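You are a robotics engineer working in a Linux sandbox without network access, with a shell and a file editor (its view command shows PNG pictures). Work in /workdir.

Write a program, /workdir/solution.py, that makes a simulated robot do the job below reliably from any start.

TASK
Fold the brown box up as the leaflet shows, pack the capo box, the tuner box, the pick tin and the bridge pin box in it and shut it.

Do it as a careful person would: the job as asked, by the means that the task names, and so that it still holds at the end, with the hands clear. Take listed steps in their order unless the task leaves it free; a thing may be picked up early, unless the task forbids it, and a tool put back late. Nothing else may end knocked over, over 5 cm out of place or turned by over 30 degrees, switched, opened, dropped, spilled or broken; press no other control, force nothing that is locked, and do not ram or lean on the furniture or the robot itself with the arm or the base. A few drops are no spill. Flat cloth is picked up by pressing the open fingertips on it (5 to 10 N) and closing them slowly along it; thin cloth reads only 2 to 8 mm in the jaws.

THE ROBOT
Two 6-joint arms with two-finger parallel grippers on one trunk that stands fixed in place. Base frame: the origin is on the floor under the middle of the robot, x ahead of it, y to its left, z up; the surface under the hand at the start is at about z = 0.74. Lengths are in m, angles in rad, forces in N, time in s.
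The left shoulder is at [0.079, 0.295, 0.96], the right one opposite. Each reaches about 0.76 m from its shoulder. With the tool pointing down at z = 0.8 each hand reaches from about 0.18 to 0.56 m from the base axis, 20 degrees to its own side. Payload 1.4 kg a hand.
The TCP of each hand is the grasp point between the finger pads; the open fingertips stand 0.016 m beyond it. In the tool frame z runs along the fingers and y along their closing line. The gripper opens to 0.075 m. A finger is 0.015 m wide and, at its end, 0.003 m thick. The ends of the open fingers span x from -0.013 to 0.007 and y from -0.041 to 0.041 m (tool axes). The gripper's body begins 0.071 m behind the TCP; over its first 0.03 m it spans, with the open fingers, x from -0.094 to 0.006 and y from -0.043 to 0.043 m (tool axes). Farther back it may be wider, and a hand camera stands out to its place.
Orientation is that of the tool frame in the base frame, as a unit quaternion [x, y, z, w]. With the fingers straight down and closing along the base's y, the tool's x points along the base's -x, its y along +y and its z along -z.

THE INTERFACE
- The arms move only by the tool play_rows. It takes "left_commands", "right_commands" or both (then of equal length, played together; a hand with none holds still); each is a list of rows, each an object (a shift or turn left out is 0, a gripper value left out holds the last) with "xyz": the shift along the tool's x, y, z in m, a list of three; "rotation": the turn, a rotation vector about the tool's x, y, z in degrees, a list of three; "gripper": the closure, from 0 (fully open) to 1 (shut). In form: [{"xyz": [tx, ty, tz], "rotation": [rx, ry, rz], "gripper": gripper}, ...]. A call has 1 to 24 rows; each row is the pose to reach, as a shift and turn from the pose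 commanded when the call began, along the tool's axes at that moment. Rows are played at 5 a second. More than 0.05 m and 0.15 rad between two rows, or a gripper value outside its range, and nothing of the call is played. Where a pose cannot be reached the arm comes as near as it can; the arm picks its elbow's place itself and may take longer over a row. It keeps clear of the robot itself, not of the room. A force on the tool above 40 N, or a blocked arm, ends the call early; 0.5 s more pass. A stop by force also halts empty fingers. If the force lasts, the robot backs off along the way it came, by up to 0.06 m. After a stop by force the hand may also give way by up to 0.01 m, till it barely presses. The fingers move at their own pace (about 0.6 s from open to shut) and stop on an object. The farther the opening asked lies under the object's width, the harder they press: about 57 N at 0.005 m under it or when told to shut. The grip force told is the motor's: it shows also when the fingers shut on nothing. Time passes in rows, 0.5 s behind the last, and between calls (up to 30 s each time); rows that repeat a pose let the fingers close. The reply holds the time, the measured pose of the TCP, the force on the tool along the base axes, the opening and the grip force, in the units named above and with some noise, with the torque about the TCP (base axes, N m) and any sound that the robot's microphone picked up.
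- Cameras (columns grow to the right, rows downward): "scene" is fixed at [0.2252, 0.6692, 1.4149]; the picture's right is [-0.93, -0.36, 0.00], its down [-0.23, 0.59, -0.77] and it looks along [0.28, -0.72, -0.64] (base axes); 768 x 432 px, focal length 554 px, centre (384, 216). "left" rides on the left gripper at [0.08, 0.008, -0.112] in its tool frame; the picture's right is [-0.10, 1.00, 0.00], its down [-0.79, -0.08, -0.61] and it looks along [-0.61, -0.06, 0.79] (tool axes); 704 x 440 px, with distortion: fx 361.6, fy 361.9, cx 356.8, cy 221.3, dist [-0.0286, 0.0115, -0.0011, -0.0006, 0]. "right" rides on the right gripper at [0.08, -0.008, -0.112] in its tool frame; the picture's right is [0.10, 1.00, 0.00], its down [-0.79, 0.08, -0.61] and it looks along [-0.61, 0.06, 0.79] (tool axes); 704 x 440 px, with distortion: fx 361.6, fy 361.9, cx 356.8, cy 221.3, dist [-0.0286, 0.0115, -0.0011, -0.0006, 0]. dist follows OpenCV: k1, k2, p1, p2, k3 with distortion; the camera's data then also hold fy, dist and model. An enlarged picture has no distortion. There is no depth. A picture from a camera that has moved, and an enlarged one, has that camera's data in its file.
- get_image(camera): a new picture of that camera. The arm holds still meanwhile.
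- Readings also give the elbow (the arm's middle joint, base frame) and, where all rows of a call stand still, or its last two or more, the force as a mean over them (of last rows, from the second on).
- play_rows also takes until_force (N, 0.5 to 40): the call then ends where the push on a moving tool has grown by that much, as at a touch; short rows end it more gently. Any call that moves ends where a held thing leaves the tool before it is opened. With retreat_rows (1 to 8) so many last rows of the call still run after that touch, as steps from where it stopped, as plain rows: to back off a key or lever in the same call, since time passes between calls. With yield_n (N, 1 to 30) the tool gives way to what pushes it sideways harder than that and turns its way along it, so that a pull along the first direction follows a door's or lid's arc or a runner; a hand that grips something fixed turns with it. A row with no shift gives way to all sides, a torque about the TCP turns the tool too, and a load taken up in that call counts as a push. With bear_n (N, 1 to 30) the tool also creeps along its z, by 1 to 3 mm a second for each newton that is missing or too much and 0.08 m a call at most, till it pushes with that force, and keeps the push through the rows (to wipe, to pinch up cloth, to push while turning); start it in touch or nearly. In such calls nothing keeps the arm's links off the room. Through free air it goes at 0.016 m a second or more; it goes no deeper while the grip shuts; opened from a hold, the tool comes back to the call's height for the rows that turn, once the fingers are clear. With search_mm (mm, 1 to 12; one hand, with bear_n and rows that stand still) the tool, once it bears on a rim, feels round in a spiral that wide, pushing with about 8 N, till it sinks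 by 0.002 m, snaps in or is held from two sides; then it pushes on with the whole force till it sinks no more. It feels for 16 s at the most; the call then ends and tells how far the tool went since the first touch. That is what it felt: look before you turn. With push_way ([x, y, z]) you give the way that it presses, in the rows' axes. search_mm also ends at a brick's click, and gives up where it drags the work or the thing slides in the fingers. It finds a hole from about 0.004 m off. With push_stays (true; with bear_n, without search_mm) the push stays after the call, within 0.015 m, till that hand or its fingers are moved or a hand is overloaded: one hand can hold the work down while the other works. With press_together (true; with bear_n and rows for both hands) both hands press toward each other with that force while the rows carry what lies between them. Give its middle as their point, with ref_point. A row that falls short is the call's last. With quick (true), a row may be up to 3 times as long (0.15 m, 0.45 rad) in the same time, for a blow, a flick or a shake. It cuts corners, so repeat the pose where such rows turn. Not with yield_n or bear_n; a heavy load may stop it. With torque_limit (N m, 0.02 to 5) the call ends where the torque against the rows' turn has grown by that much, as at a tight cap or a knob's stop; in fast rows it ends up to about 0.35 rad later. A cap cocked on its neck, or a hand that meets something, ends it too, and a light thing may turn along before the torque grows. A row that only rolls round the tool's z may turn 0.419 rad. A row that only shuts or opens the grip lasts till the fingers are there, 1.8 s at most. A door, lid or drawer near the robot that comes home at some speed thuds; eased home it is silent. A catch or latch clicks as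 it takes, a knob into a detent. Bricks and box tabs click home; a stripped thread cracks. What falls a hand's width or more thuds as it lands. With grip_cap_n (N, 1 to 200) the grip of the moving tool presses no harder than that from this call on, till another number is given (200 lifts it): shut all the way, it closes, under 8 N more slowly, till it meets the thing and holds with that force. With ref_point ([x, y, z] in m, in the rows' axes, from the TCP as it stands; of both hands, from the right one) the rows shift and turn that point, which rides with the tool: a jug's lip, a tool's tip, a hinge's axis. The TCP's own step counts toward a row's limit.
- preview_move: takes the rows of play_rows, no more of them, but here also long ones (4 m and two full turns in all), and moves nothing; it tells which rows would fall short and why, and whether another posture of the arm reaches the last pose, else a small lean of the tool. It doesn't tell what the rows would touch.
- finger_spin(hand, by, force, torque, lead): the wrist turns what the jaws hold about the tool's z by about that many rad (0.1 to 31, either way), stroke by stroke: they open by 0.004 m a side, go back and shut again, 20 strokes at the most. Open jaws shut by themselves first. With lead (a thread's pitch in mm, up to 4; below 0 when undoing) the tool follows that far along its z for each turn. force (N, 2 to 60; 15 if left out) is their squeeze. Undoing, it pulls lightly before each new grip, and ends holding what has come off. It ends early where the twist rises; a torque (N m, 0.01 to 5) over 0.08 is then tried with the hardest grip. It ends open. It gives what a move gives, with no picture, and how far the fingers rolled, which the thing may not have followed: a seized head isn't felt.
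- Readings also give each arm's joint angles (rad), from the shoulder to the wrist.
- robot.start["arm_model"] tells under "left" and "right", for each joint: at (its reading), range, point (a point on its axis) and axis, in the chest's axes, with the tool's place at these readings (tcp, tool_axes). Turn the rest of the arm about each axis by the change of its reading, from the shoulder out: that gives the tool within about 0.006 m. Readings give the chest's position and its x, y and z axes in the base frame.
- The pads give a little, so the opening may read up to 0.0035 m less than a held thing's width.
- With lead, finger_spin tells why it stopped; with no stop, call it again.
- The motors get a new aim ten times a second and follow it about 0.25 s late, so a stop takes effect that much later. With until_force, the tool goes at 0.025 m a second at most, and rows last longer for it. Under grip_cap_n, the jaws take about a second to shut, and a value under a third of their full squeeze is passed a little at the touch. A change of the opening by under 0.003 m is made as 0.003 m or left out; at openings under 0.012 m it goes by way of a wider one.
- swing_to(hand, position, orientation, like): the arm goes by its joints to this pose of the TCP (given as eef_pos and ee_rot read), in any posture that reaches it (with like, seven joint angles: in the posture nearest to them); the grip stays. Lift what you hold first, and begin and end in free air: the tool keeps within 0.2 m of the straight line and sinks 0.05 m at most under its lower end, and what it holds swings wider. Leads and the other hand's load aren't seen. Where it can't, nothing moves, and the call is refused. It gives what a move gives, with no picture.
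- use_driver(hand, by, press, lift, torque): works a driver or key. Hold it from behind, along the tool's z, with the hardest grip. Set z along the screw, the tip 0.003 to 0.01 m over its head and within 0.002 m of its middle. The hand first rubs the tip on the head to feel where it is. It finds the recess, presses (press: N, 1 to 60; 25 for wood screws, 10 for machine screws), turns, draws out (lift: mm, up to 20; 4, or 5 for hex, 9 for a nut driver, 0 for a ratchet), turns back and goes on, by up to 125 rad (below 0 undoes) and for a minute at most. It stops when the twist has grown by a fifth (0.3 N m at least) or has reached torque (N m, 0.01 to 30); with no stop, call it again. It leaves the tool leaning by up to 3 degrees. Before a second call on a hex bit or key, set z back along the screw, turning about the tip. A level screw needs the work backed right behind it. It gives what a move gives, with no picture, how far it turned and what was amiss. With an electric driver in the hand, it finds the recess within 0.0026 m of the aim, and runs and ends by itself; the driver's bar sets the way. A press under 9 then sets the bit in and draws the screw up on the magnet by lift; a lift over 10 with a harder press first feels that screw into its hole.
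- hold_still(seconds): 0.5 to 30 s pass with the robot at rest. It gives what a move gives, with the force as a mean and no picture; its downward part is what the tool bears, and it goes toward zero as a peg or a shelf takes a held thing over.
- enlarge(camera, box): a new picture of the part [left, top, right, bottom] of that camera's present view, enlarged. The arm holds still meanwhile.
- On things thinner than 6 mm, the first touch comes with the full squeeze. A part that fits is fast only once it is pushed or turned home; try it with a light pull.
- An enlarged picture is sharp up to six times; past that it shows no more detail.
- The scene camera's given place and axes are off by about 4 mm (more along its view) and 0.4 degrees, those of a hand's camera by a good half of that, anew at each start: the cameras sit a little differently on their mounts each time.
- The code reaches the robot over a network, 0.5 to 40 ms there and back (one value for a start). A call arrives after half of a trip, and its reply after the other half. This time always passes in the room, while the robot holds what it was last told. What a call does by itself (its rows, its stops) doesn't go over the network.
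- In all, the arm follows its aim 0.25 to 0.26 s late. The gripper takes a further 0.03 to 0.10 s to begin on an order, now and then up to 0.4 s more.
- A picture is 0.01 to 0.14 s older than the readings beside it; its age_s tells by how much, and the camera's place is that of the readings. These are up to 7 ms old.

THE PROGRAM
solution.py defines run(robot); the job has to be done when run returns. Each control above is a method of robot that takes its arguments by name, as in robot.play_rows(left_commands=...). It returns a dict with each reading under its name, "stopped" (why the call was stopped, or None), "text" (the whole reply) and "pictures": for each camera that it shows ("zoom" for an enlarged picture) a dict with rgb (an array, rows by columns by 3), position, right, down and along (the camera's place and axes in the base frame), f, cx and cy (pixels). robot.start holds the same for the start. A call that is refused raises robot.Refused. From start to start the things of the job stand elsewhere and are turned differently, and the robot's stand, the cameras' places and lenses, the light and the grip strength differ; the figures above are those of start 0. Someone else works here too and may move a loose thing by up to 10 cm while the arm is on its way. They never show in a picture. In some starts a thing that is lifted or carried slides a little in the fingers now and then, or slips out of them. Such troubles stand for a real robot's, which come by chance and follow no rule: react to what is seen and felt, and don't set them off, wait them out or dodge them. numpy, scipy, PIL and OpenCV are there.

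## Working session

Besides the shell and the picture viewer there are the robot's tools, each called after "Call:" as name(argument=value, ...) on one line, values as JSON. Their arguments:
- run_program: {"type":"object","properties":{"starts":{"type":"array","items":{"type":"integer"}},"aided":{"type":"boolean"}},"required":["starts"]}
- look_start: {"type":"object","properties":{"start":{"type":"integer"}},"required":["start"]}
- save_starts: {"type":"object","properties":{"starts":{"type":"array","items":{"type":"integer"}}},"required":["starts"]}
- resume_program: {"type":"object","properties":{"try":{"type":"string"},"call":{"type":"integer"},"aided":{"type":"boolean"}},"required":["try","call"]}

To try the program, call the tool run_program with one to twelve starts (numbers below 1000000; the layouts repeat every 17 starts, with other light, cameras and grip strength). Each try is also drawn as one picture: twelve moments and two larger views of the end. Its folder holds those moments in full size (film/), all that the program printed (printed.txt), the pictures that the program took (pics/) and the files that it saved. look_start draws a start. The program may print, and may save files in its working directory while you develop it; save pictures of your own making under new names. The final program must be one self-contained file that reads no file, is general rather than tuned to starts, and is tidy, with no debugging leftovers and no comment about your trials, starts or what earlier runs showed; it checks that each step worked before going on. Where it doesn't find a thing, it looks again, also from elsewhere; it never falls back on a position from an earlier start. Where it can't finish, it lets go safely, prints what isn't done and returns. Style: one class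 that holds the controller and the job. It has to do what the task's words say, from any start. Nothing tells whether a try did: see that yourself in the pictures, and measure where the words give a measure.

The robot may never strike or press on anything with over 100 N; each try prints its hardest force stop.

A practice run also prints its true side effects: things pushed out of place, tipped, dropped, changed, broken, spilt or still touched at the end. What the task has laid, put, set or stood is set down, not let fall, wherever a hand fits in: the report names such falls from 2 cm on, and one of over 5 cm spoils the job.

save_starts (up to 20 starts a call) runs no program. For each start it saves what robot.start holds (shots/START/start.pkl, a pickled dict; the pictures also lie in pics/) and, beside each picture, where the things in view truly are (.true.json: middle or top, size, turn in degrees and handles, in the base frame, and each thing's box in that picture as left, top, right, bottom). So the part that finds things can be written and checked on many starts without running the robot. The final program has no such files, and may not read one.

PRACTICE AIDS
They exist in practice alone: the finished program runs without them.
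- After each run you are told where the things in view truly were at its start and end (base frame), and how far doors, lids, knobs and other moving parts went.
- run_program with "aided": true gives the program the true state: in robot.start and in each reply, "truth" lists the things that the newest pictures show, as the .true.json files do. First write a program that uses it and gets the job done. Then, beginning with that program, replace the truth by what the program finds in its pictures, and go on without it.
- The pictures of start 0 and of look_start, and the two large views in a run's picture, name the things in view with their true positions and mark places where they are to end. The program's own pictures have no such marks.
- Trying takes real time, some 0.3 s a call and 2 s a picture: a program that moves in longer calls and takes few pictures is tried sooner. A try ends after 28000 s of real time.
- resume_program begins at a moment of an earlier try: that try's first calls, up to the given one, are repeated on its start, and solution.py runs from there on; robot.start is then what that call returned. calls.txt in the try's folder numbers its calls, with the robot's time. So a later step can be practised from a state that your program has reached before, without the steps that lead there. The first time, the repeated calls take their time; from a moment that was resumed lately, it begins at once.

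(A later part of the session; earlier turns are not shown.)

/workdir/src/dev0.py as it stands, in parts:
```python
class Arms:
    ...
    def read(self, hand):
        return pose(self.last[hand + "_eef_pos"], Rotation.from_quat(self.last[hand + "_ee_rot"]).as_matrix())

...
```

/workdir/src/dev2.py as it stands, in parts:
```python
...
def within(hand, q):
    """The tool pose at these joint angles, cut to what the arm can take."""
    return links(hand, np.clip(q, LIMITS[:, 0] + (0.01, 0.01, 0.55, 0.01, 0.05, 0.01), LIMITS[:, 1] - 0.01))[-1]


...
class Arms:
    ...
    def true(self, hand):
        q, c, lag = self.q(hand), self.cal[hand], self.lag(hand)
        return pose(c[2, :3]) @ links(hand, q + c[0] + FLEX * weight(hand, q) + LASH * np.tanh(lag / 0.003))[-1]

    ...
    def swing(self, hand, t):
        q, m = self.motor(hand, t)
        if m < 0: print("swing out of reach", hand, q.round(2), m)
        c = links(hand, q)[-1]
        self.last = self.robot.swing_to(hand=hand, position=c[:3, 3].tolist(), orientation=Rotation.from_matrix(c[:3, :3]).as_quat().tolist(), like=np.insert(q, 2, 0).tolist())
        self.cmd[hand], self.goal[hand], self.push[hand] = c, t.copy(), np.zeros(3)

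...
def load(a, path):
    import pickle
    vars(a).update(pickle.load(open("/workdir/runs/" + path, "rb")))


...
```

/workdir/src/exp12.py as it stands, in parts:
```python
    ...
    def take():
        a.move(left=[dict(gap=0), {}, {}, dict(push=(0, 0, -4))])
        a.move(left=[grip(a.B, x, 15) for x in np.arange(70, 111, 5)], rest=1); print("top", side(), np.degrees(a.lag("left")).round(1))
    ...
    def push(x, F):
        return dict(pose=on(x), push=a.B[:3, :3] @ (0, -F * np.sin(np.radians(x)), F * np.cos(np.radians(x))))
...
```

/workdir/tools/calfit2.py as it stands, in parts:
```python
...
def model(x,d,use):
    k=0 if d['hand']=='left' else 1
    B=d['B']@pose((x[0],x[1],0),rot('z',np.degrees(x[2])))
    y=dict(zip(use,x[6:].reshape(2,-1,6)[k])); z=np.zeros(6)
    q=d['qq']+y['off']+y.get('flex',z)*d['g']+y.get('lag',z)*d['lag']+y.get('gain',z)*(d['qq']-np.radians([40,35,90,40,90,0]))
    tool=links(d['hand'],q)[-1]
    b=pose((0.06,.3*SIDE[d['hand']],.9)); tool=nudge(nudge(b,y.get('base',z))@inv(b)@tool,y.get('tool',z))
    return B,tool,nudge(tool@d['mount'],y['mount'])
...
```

View /workdir/tmp/m.png

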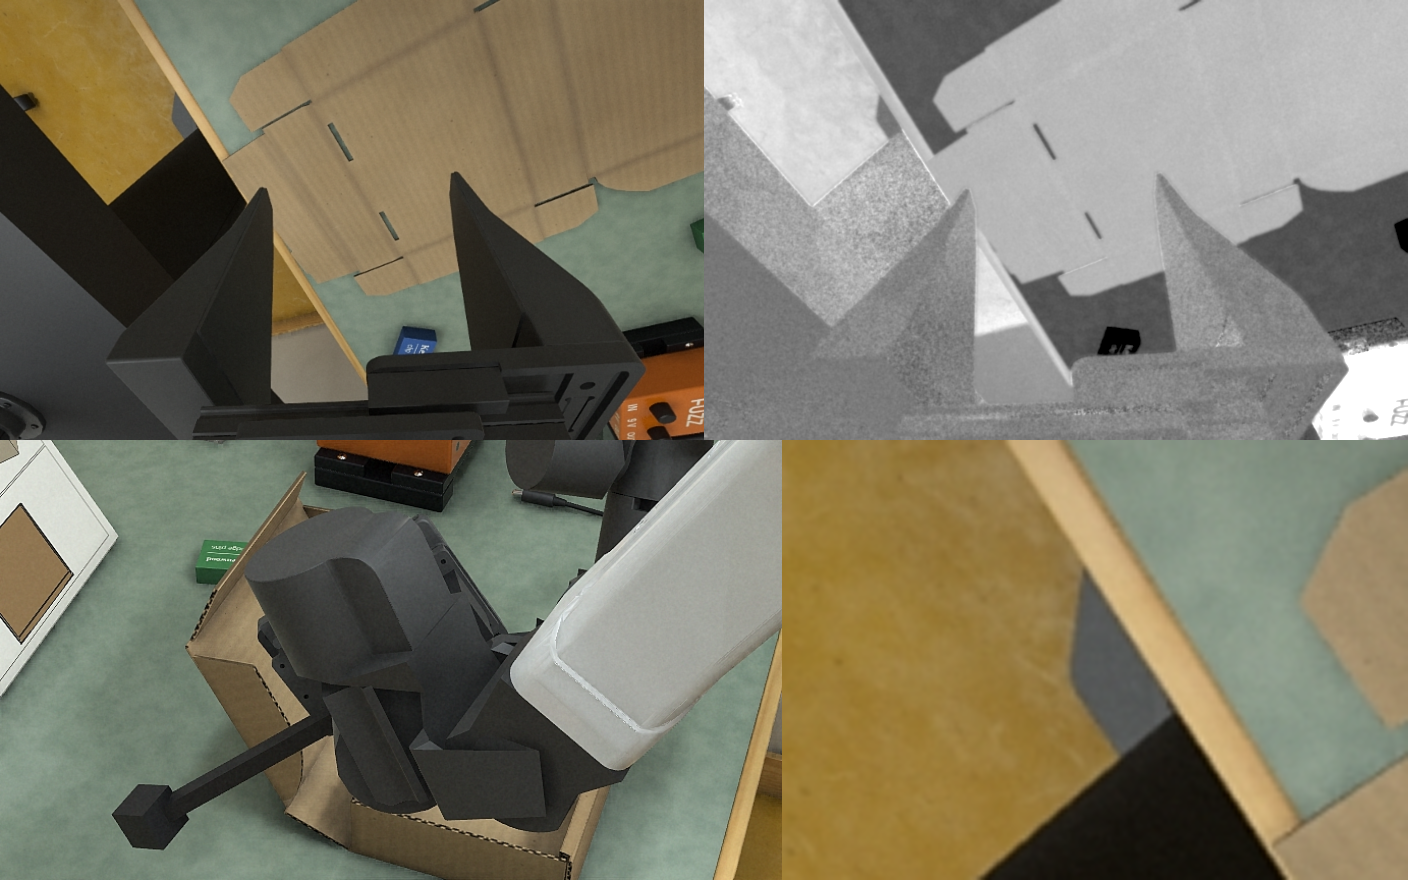

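```bash
mkdir -p /workdir/fin; cd /workdir/fin; cat > 1geo.py <<'E'
"""Folds the brown mailer box as its leaflet shows, packs the four small things into it and shuts it.

The arms are first calibrated on the flat blank. After every step both hand cameras look at the box,
and a model of its fifteen panels is fitted to the pictures; that tells where the box is and what is
left to do.

Box frame: u runs from the front wall to the lid, v to the left, z up from the table. Spots on the box
are given in mm, poses in m, folds in degrees. Moves are written for the left hand (s = 1) and are
mirrored for the right one (s = -1).
"""
import cv2
import numpy as np
from scipy.ndimage import map_coordinates
from scipy.optimize import least_squares
from scipy.spatial.transform import Rotation

# ---------------------------------------------------------------------------------------- the robot
HAND = {1: "left", -1: "right"}
TABLE = 0.74
DOWN = np.diag([-1.0, 1.0, -1.0])
MIRROR = np.diag([1.0, -1.0, 1.0, 1.0])
LIMITS = np.array([(-2.583, 3.019), (-1.536, 2.059), (0.035, 3.054), (-1.536, 1.536), (0.035, 3.107), (-2.059, 2.059)])
# The soft joints: stiffness (N m/rad), friction and sag (a fixed part and a part per N m), play and flex (per N m).
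GAIN = np.array([80.0, 80, 80, 10, 10, 10])
STICK = np.radians([(0.26, 0.33, 0.75, 0.57, 0.55, 0.62), (0, 0.09, 0, 0.3, 0.9, 0)])
SAG = np.radians([(0.05, 0.15, -0.08, -0.1, 0.05, 0.05), (0, -0.03, 0, 0, -0.4, 0)])
PLAY = np.radians([0.17, 0.06, 0.02, 0.05, 0.04, 0.03])
FLEX = np.radians([0, 0.1, 0.05, 0.5, 0.4, 0])
MASSES = ((1.47, (0, 0, 0.13)), (0.98, (0.12, 0, 0.05)), (0.47, (0.03, 0, -0.05)), (0.4, (0, 0, 0)), (0.7, (-0.04, 0, -0.09)))
OPEN = 0.075
TIP = np.array([0.0005, 0, 0.015])
# A finger from tip to root (mm): the tool's z, the x of its far edge, its thickness.
FINGER = np.array([(15, -5, 2.5), (-12, -29, 6), (-33, -52, 14), (-44, -72, 20), (-52, -94, 24), (-62, -94, 24)])
# Capsules round an arm (mm): link, both ends, radius, and whether it rides on the fingers.
SHELL = ((4, (3, 1, 12), (0, 12, -52), 8, 1), (4, (-3, 1, 12), (-88, 12, -52), 8, 1), (4, (2, 12, -62), (-90, 12, -62), 14, 1),
         (4, (-44, -22, -80), (-44, 22, -80), 26, 0), (4, (-44, 0, -95), (-44, 0, -170), 32, 0),
         (4, (-44, 0, -123), (80, 0, -121), 9, 0), (4, (86, 0, -119), (88, 0, -122), 22, 0),
         (2, (-8, 0, 0), (9, 0, -60), 46, 0), (2, (6, 0, -50), (68, 0, -77), 37, 0), (1, (0, 0, 60), (250, 0, 62), 42, 0))

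# ------------------------------------------------------------------------------------------ the box
HALF = 1.4  # half the card's thickness; the creases lie at that depth
# Panel: its parent, a point and the axis of their crease, its outline on the flat blank (left half, or left one of a pair).
PANELS = {
    "floor": (None, None, None, [(-69.1, 0), (-69.1, 86.5), (69, 86.5), (69, 0)]),
    "front": ("floor", (-69.1, 0), (0, 1), [(-69.1, 0), (-69.1, 86.6), (-114.1, 86.6), (-114.1, 0)]),
    "top": ("front", (-114.1, 0), (0, 1), [(-114.1, 0), (-114.1, 82.6), (-120.9, 82.6), (-120.9, 0)]),
    "inner": ("top", (-120.9, 0), (0, 1), [(-120.9, 0), (-120.9, 82.6), (-162.3, 79.7), (-162.3, 64.5), (-165.2, 63),
                                           (-165.2, 31), (-162.3, 29), (-162.3, 0)]),
    "back": ("floor", (69, 0), (0, -1), [(69, 0), (69, 85.2), (114, 85.2), (114, 0)]),
    "lid": ("back", (114, 0), (0, -1), [(114, 0), (114, 81.8), (240, 81.8), (240, 0)]),
    "tuck": ("lid", (240, 0), (0, -1), [(240, 0), (240, 76.1), (276, 63.8), (276, 0)]),
    "side": ("floor", (0, 86.5), (1, 0), [(-65.7, 86.5), (-65.7, 130), (65.7, 130), (65.7, 86.5)]),
    "fear": ("side", (-65.7, 0), (0, 1), [(-65.7, 88.7), (-123.3, 88.7), (-123.3, 118.2), (-103.5, 128.1), (-65.7, 128.1)]),
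    "bear": ("side", (65.7, 0), (0, -1), [(65.7, 88.7), (117.1, 88.7), (117.1, 118.2), (97.3, 128.1), (65.7, 128.1)]),
    "wing": ("lid", (0, 81.8), (1, 0), [(119.7, 81.8), (121.4, 87.5), (126, 94.1), (134.3, 101.9), (145.7, 109.7),
                                        (159.2, 116.9), (219.2, 116.9), (233, 81.8)]),
}
PARTS = [(name, s) for name, panel in PANELS.items() for s in ((1, -1) if panel[3][0][1] else (0,))]
CREASES = PARTS[1:]


# ----------------------------------------------------------------------------------------- geometry
def turn(vector):
    return cv2.Rodrigues(np.array(vector, float))[0]


def rot(axis, deg):
    return turn(np.radians(deg) * np.eye(3)["xyz".index(axis)])


def rotvec(r):
    return Rotation.from_matrix(r).as_rotvec()


def pose(p=(0, 0, 0), r=np.eye(3)):
    t = np.eye(4)
    t[:3, :3], t[:3, 3] = r, p
    return t


def inv(t):
    return pose(-t[:3, :3].T @ t[:3, 3], t[:3, :3].T)


def carry(t, points):
    return np.asarray(points, float) @ t[:3, :3].T + t[:3, 3]


def nudged(t, step):
    return t @ pose(step[:3], turn(step[3:6]))


def between(a, b):
    """Shift and turn from one pose to another, along the first one's axes."""
    d = inv(a) @ b
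    return np.r_[d[:3, 3], rotvec(d[:3, :3])]


def blend(a, b, share):
    return nudged(a, share * between(a, b))


def lying(x, y, yaw):
    return pose((x, y, TABLE), rot("z", yaw))


def mirrored(s, t):
    return MIRROR @ t @ MIRROR if s < 0 else t


def lean(side=0, front=0, spin=0):
    """Axes of a left hand that leans to its own side and to the front; spin 90 turns its camera to its own side."""
    return rot("y", -front) @ rot("x", -side) @ rot("z", -spin) @ DOWN


def at(spot, axes, point=TIP):
    """The tool pose with these axes that puts a point of the tool on a spot (mm)."""
    return pose(np.array(spot) / 1000 - axes @ point, axes)


def moved(t, u=0, v=0, z=0):
    return pose(np.array([u, v, z]) / 1000) @ t


def drawn_back(t, mm):
    return t @ pose((0, 0, -mm / 1000))


def links(s, q):
    """Frames of upper arm, forearm, wrist, palm and tool for an arm's six joint angles."""
    d = np.degrees(q)
    upper = pose((0.06, 0.3 * s, 0.96), rot("z", -s * d[0])) @ pose((0.02, 0, 0), rot("y", d[1]))
    fore = upper @ pose((0, 0, 0.264), rot("y", d[2] - 90))
    wrist = fore @ pose((0.245, 0, 0.06), rot("y", d[3] - 90))
    palm = wrist @ pose((0, 0, -0.074), rot("x", s * (d[4] - 90)))
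    return upper, fore, wrist, palm, palm @ pose(r=rot("z", s * d[5])) @ pose((-0.044, 0, -0.1663), DOWN)


def joints_for(s, t):
    """Joint angles for a tool pose, and their least margin (rad) to a limit; below 0 it is out of reach."""
    w = carry(t, (-0.044, 0, -0.1663)) - (0.06, 0.3 * s, 0.96)
    bearing = np.arctan2(w[1], w[0])
    m = rot("z", -np.degrees(bearing)) @ t[:3, :3] @ DOWN
    pitch, yaw, roll = np.arctan2(m[0, 2], m[2, 2]), -np.arcsin(np.clip(m[1, 2], -1, 1)), np.arctan2(m[1, 0], m[1, 1])
    x, z = np.hypot(w[0], w[1]) - 0.02 + 0.074 * np.sin(pitch), w[2] + 0.074 * np.cos(pitch)
    a, b, span = 0.264, np.hypot(0.245, 0.06), np.hypot(x, z)
    bend = np.arccos(np.clip((span ** 2 - a * a - b * b) / (2 * a * b), -1, 1))
    shoulder = np.arctan2(x, z) - np.arctan2(b * np.sin(bend), a + b * np.cos(bend))
    elbow = bend + np.arctan2(0.06, 0.245)
    q = np.array([-s * bearing, shoulder, elbow, pitch + np.pi - shoulder - elbow, np.pi / 2 + s * yaw, s * roll])
    return q, min((q - LIMITS[:, 0]).min(), (LIMITS[:, 1] - q).min(), 5 * (a + b - 0.012 - span))


def within(s, q):
    """The tool pose at these joint angles, cut to what the arm can take."""
    return links(s, np.clip(q, LIMITS[:, 0] + (0.01, 0.01, 0.55, 0.01, 0.05, 0.01), LIMITS[:, 1] - 0.01))[-1]


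def torques(s, q, push=np.zeros(6)):
    """Joint torques of the arm's own weight, and those that make a force and moment at the fingertips."""
    frames = upper, fore, wrist, palm, tool = links(s, q)
    points = np.array([(0.06, 0.3 * s, 0.96), upper[:3, 3], fore[:3, 3], wrist[:3, 3], palm[:3, 3], palm[:3, 3]])
    axes = np.array([(0, 0, -s), upper[:3, 1], upper[:3, 1], upper[:3, 1], s * palm[:3, 0], s * palm[:3, 2]])
    weight = np.zeros(6)
    for i, (frame, (mass, middle)) in enumerate(zip(frames, MASSES)):
        arm = carry(frame, middle) - points
        weight[:i + 2] -= 9.81 * mass * (axes[:, 0] * arm[:, 1] - axes[:, 1] * arm[:, 0])[:i + 2]
    return weight, np.cross(axes, carry(tool, TIP) - points) @ push[:3] + axes @ push[3:]


def finger_points(gap, which=(1, -1)):
    """Points along the fingers' edges, in the tool frame."""
    z = np.r_[np.arange(15, -33, -1.0), np.arange(-33, -63, -3.0)]
    far, thick = (np.interp(-z, -FINGER[:, 0], FINGER[:, k]) for k in (1, 2))
    return np.vstack([np.column_stack([x + 0 * z, side * (gap * 500 + depth), z])
                      for side in which for x in (6, far, (6 + far) / 2) for depth in (0 * z, thick)]) / 1000


def shell(s, q, gap):
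    """Ends and radii of the capsules round an arm."""
    frames = links(s, q)
    parts = [(carry(frames[link], (np.array([a, b]) + (0, rides * gap * 500, 0)) * (1, side, 1) / 1000), radius / 1000)
             for link, a, b, radius, rides in SHELL for side in (1, -1)[:1 + rides]]
    return np.array([part[0] for part in parts]), np.array([part[1] for part in parts])


def folded(name, folds):
    """Carries the flat blank's points of a (left) panel to their place at these folds."""
    parent, point, axis, _ = PANELS[name]
    if parent is None:
        return np.eye(4)
    p, r = np.array([*point, HALF]) / 1000, turn(np.radians(folds.get(name, 0)) * np.array([*axis, 0]))
    return folded(parent, folds) @ pose(p - r @ p, r)


def outline(name):
    points = np.array(PANELS[name][3], float)
    return points if points[0, 1] else np.vstack([points[1:-1], points[-2:0:-1] * (1, -1)])


def inside(polygon, points):
    a, b, x, y = polygon, np.roll(polygon, -1, 0), points[:, :1], points[:, 1:2]
    edge = a[:, 0] + (y - a[:, 1]) * (b[:, 0] - a[:, 0]) / (b[:, 1] - a[:, 1] + 1e-12)
    return (((a[:, 1] > y) != (b[:, 1] > y)) & (x < edge)).sum(1) % 2 == 1


def standoff(name, folds, points):
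    """How far (mm) the nearest of these points stands off a panel's outer face."""
    local = carry(inv(folded(name, folds)), points) * 1000
    return -local[inside(outline(name), local), 2].max(initial=-99)


def against(name, folds, spot, axes, gap=0.0, finger=0, clear=0.0):
    """The tool pose with a fingertip over a spot of a panel, and that finger just touching the panel's outer face."""
    frame = folded(name, folds)
    t = frame @ at((*spot, 0), frame[:3, :3].T @ axes, TIP + (0, finger * (gap / 2 + 0.001), 0))
    off = standoff(name, folds, carry(t, finger_points(gap, (finger,) if finger else (1, -1))))
    return moved(t, *frame[:3, 2] * (min(off, 0) - clear))


def inward(name, folds):
    """The way (box frame) in which a push folds a panel further."""
    return folded(name, folds)[:3, 2]


def panel_frames(box, folds):
    """Frames of all panels, from the box's pose and the angles of its creases."""
    sides = {s: {name: angle for (name, side), angle in folds.items() if side in (0, s)} for s in (1, 0, -1)}
    return [box @ (MIRROR if s < 0 else np.eye(4)) @ folded(name, sides[s]) for name, s in PARTS]


def rim(name):
    """Points round a panel's edge (m) and the outward directions there."""
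    corners, points, ways = outline(name), [], []
    for a, b in zip(corners, np.roll(corners, -1, 0)):
        length = np.linalg.norm(b - a)
        way = np.array([a[1] - b[1], b[0] - a[0]]) / length
        way *= -1 if inside(corners, ((a + b) / 2 + 0.2 * way)[None])[0] else 1
        for share in np.arange(2.5, length - 2, 4) / length:
            points.append((*(a + share * (b - a)), HALF))
            ways.append((*way, 0))
    return np.array(points) / 1000, np.array(ways)


OUTLINES = [outline(name) for name, _ in PARTS]
CORNERS = [np.column_stack([corners, np.full(len(corners), HALF)]) / 1000 for corners in OUTLINES]
RIMS = [rim(name) for name, _ in PARTS]


# ----------------------------------------------------------------------------------------- pictures
def camera_pose(picture):
    u, _, v = np.linalg.svd(np.column_stack([picture[axis] for axis in ("right", "down", "along")]))
    return pose(picture["position"], u @ v)


def pixels(view, points):
    local = carry(inv(view["pose"]), points)
    return local[..., :2] / np.maximum(local[..., 2:], 0.01) * view["focal"] + view["centre"]


def rays(view, spots):
    return np.column_stack([(spots - view["centre"]) / view["focal"], np.ones(len(spots))]) @ view["pose"][:3, :3].T


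def sample(image, spots):
    return map_coordinates(image, [spots[..., 1], spots[..., 0]], order=1)


def fill(mask, spots, value=1):
    cv2.fillPoly(mask, [np.round(np.clip(spots, -4000, 4000) * 8).astype(np.int32)], value, shift=3)


def hull(spots):
    return cv2.convexHull(spots.astype(np.float32))[:, 0]


def view_of(picture, where):
    """A picture without distortion, its colours told against the green mat's, and how like card each pixel is."""
    focal, centre = np.array([picture["f"], picture.get("fy") or picture["f"]]), np.array([picture["cx"], picture["cy"]])
    rgb = np.asarray(picture["rgb"], np.float32)
    if picture.get("dist") is not None:
        rgb = cv2.undistort(rgb, np.vstack([np.column_stack([np.diag(focal), centre]), (0, 0, 1)]), np.array(picture["dist"]))
    rgb = cv2.GaussianBlur(rgb, (0, 0), 0.8) + 4
    hue, light = np.log(rgb[..., ::2] / rgb[..., 1:2]), rgb.mean(2)
    mat = hue[(hue.mean(2) < -0.075) & (hue.mean(2) > -0.2) & (abs(hue[..., 0] + 0.08) < 0.13) & (light > 60)]
    hue -= np.median(mat, 0) if len(mat) > 2000 else (-0.1, -0.12)
    depth = np.clip((hue - (0.24, -0.12)) @ (0.16, -0.26) / 0.093, 0, 1)
    off = np.linalg.norm(hue - (0.24, -0.12) - depth[..., None] * (0.16, -0.26), axis=2)
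    card = np.clip((0.12 - off) / 0.05, -1, 1) * (light > 38)
    return dict(pose=where, focal=focal, centre=centre, hue=hue, light=light, card=card.astype(np.float32), free=np.ones_like(light))


def hits(frames, origin, ways):
    """How far along each ray every panel is met."""
    found = np.full((len(frames), len(ways)), np.inf)
    for k, (frame, corners) in enumerate(zip(frames, OUTLINES)):
        start, way = carry(inv(frame), origin) * 1000, ways @ frame[:3, :3] * 1000
        far = (HALF - start[2]) / (way[:, 2] + 1e-9)
        met = (far > 0) & inside(corners + 0.4 * np.sign(corners - corners.mean(0)), start + far[:, None] * way)
        found[k, met] = far[met]
    return found


def covered(views, frames):
    """How well the panels' shadows in the pictures cover the card and nothing else."""
    corners, total = [carry(frame, points) for frame, points in zip(frames, CORNERS)], 0
    for view in views:
        card = view["card"][::2, ::2]
        mask = np.zeros(card.shape, np.uint8)
        for spots in np.split(pixels(view, np.vstack(corners)) / 2, np.cumsum([len(c) for c in corners])[:-1]):
            fill(mask, spots)
        total += cv2.sumElems(cv2.multiply(card, mask, dtype=cv2.CV_32F))[0]
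    return total


def contour(view, frames, reach):
    """The model's outline in a picture: panel and place of each point, its normal, and where card ends near it (else nan)."""
    owner = np.concatenate([np.full(len(points), k) for k, (points, _) in enumerate(RIMS)])
    local, ways = (np.vstack(part) for part in zip(*RIMS))
    axes, origins = np.array(frames)[owner, :3, :3], np.array(frames)[owner, :3, 3]

    def seen(points):
        return pixels(view, np.einsum("nij,nj->ni", axes, points) + origins)
    middle = seen(local)
    along = seen(local + np.cross(ways, (0, 0, 0.001))) - middle
    normal = along[:, ::-1] * (1, -1) / np.linalg.norm(along, axis=1)[:, None]
    normal *= np.sign(((seen(local + 0.001 * ways) - middle) * normal).sum(1))[:, None]
    local[:, 2] += np.sign(((seen(local + (0, 0, 0.001)) - middle) * normal).sum(1)) * HALF / 1000
    spots = seen(local)
    keep = np.all([sample(view["free"], spots + d * normal) > 0.99 for d in (-4, 0, 4)], 0)
    for d in (1.5, 4):
        keep &= np.isinf(hits(frames, view["pose"][:3, 3], rays(view, spots + d * normal)).min(0))
    owner, local, spots, normal = owner[keep], local[keep], spots[keep], normal[keep]
    steps = np.arange(-reach - 3, reach + 3.1, 0.5)
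    line = spots[:, None] + steps[:, None] * normal[:, None]
    red, card, steps = sample(view["hue"][..., 0], line), sample(view["card"], line), steps[6:-6]
    drop = (red[:, 4:-8] - red[:, 8:-4]) * (card[:, :-12] > -0.5) * (card[:, 12:] < 0)
    best = np.argmax(drop * np.exp(-0.5 * (steps / reach) ** 2), 1)
    near = np.maximum(drop, 0) ** 2 * (abs(steps - steps[best, None]) < 1.6)
    shift = np.where(near.max(1, initial=0) > 0.07 ** 2, near @ steps / (near.sum(1) + 1e-9), np.nan)
    return owner, local, normal, spots + shift[:, None] * normal


def misses(view, frames, marks):
    """How far (pixels) the model's outline points lie off the edges that were found for them."""
    owner, local, normal, found = marks
    frames = np.array(frames)[owner]
    return ((pixels(view, np.einsum("nij,nj->ni", frames[:, :3, :3], local) + frames[:, :3, 3]) - found) * normal).sum(1)


def fitted(model, start, spread, reaches):
    """Fits the numbers of a model (they give views and panel frames) to the edges.

    Gives the numbers, their inverse covariance in units of the spread, and each panel's share of outline found."""
    x = np.zeros(len(start))
    for reach in reaches:
        views, frames = model(start + x * spread)
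        marks = [contour(view, frames, reach) for view in views]

        def errors(numbers):
            views, frames = model(start + numbers * spread)
            return np.concatenate([misses(view, frames, mark) for view, mark in zip(views, marks)])
        error = errors(x)
        found = np.isfinite(error)
        slope = np.column_stack([errors(x + 0.01 * e) - error for e in np.eye(len(x))])[found] / 0.01
        error, step = error[found], np.zeros(len(x))
        for _ in range(6):
            weight = 1 / (max(0.6, reach / 5) ** 2 + (error + slope @ step) ** 2) / 2
            sureness = (slope.T * weight) @ slope + np.eye(len(x))
            step = -np.linalg.solve(sureness, slope.T @ (weight * error) + x)
        x += step
    owner, good = np.concatenate([mark[0] for mark in marks]), abs(np.nan_to_num(errors(x), nan=9)) < 1.5
    return start + x * spread, sureness, [np.bincount(owner, share, len(PARTS)) for share in (good, None)]


def find_blank(view):
    """Where the flat blank lies by one picture: x, y, yaw, and the share of it that is seen to match."""
    cell, best = 0.004, (0.4, 0, 0, -1)
    x, y = np.meshgrid(np.arange(-0.15, 1.0, cell), np.arange(-0.65, 0.65, cell), indexing="ij")
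    table = sample(view["card"], pixels(view, np.dstack([x, y, np.full_like(x, TABLE + 0.003)])))
    for yaw in np.arange(-44, 45, 2):
        shape = np.zeros((161, 161), np.uint8)
        for frame, corners in zip(panel_frames(lying(0, 0, yaw), {}), CORNERS):
            fill(shape, carry(frame, corners)[:, 1::-1] / cell + 80)
        score = cv2.matchTemplate(table, 2 * shape.astype(np.float32) - cv2.dilate(shape, np.ones((13, 13))), cv2.TM_CCORR)
        i, j = np.unravel_index(score.argmax(), score.shape)
        if score[i, j] / shape.sum() > best[3]:
            best = (x[i + 80, 0], y[0, j + 80], yaw, score[i, j] / shape.sum())
    return best

E
cat > /workdir/tmp/t.py <<'E'
import pickle,time,json
exec(open('/workdir/fin/1geo.py').read())
np.set_printoptions(precision=3,suppress=True,linewidth=200)
for k in range(17):
    S=pickle.load(open(f'/workdir/shots/{k}/start.pkl','rb'))
    p=S['pictures']['scene']; t=time.time(); v=view_of(p,camera_pose(p)); r=find_blank(v)
    b=[t for t in json.load(open(f'/workdir/shots/{k}/pics/000_scene.true.json')) if t['name']=='brown box'][0] if 0 else None
    print(k,np.array(r),round(time.time()-t,2))
    if k==12: cv2.imwrite('/workdir/tmp/m.png',np.hstack([p['rgb'][...,::-1],cv2.cvtColor((v['card']*127+128).astype(np.uint8),cv2.COLOR_GRAY2BGR)]))
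E
python3 /workdir/tmp/t.py
```

```text
0 [0.398 0.054 6.    0.972] 0.2
1 [ 0.458  0.03  -8.     1.173] 0.18
2 [0.346 0.006 8.    1.168] 0.17
3 [ 0.426  0.074 10.     0.944] 0.16
4 [ 0.338  0.05  -6.     1.27 ] 0.16
5 [0.426 0.002 2.    1.105] 0.16
6 [ 0.398  0.01  -8.     1.271] 0.16
7 [ 0.426  0.018 14.     0.68 ] 0.17
8 [  0.31    0.038 -10.      1.205] 0.17
9 [ 0.442 -0.022 18.     1.315] 0.17
10 [ 0.354 -0.078 16.     0.936] 0.17
11 [ 0.362 -0.05  10.     1.327] 0.16
12 [  0.358  -0.114 -14.      0.963] 0.17
13 [ 0.422 -0.022 -4.     1.202] 0.16
14 [ 0.378 -0.086 -4.     1.311] 0.17
15 [ 0.35  -0.142 12.     1.283] 0.16
16 [  0.374  -0.006 -20.      1.311] 0.16
```

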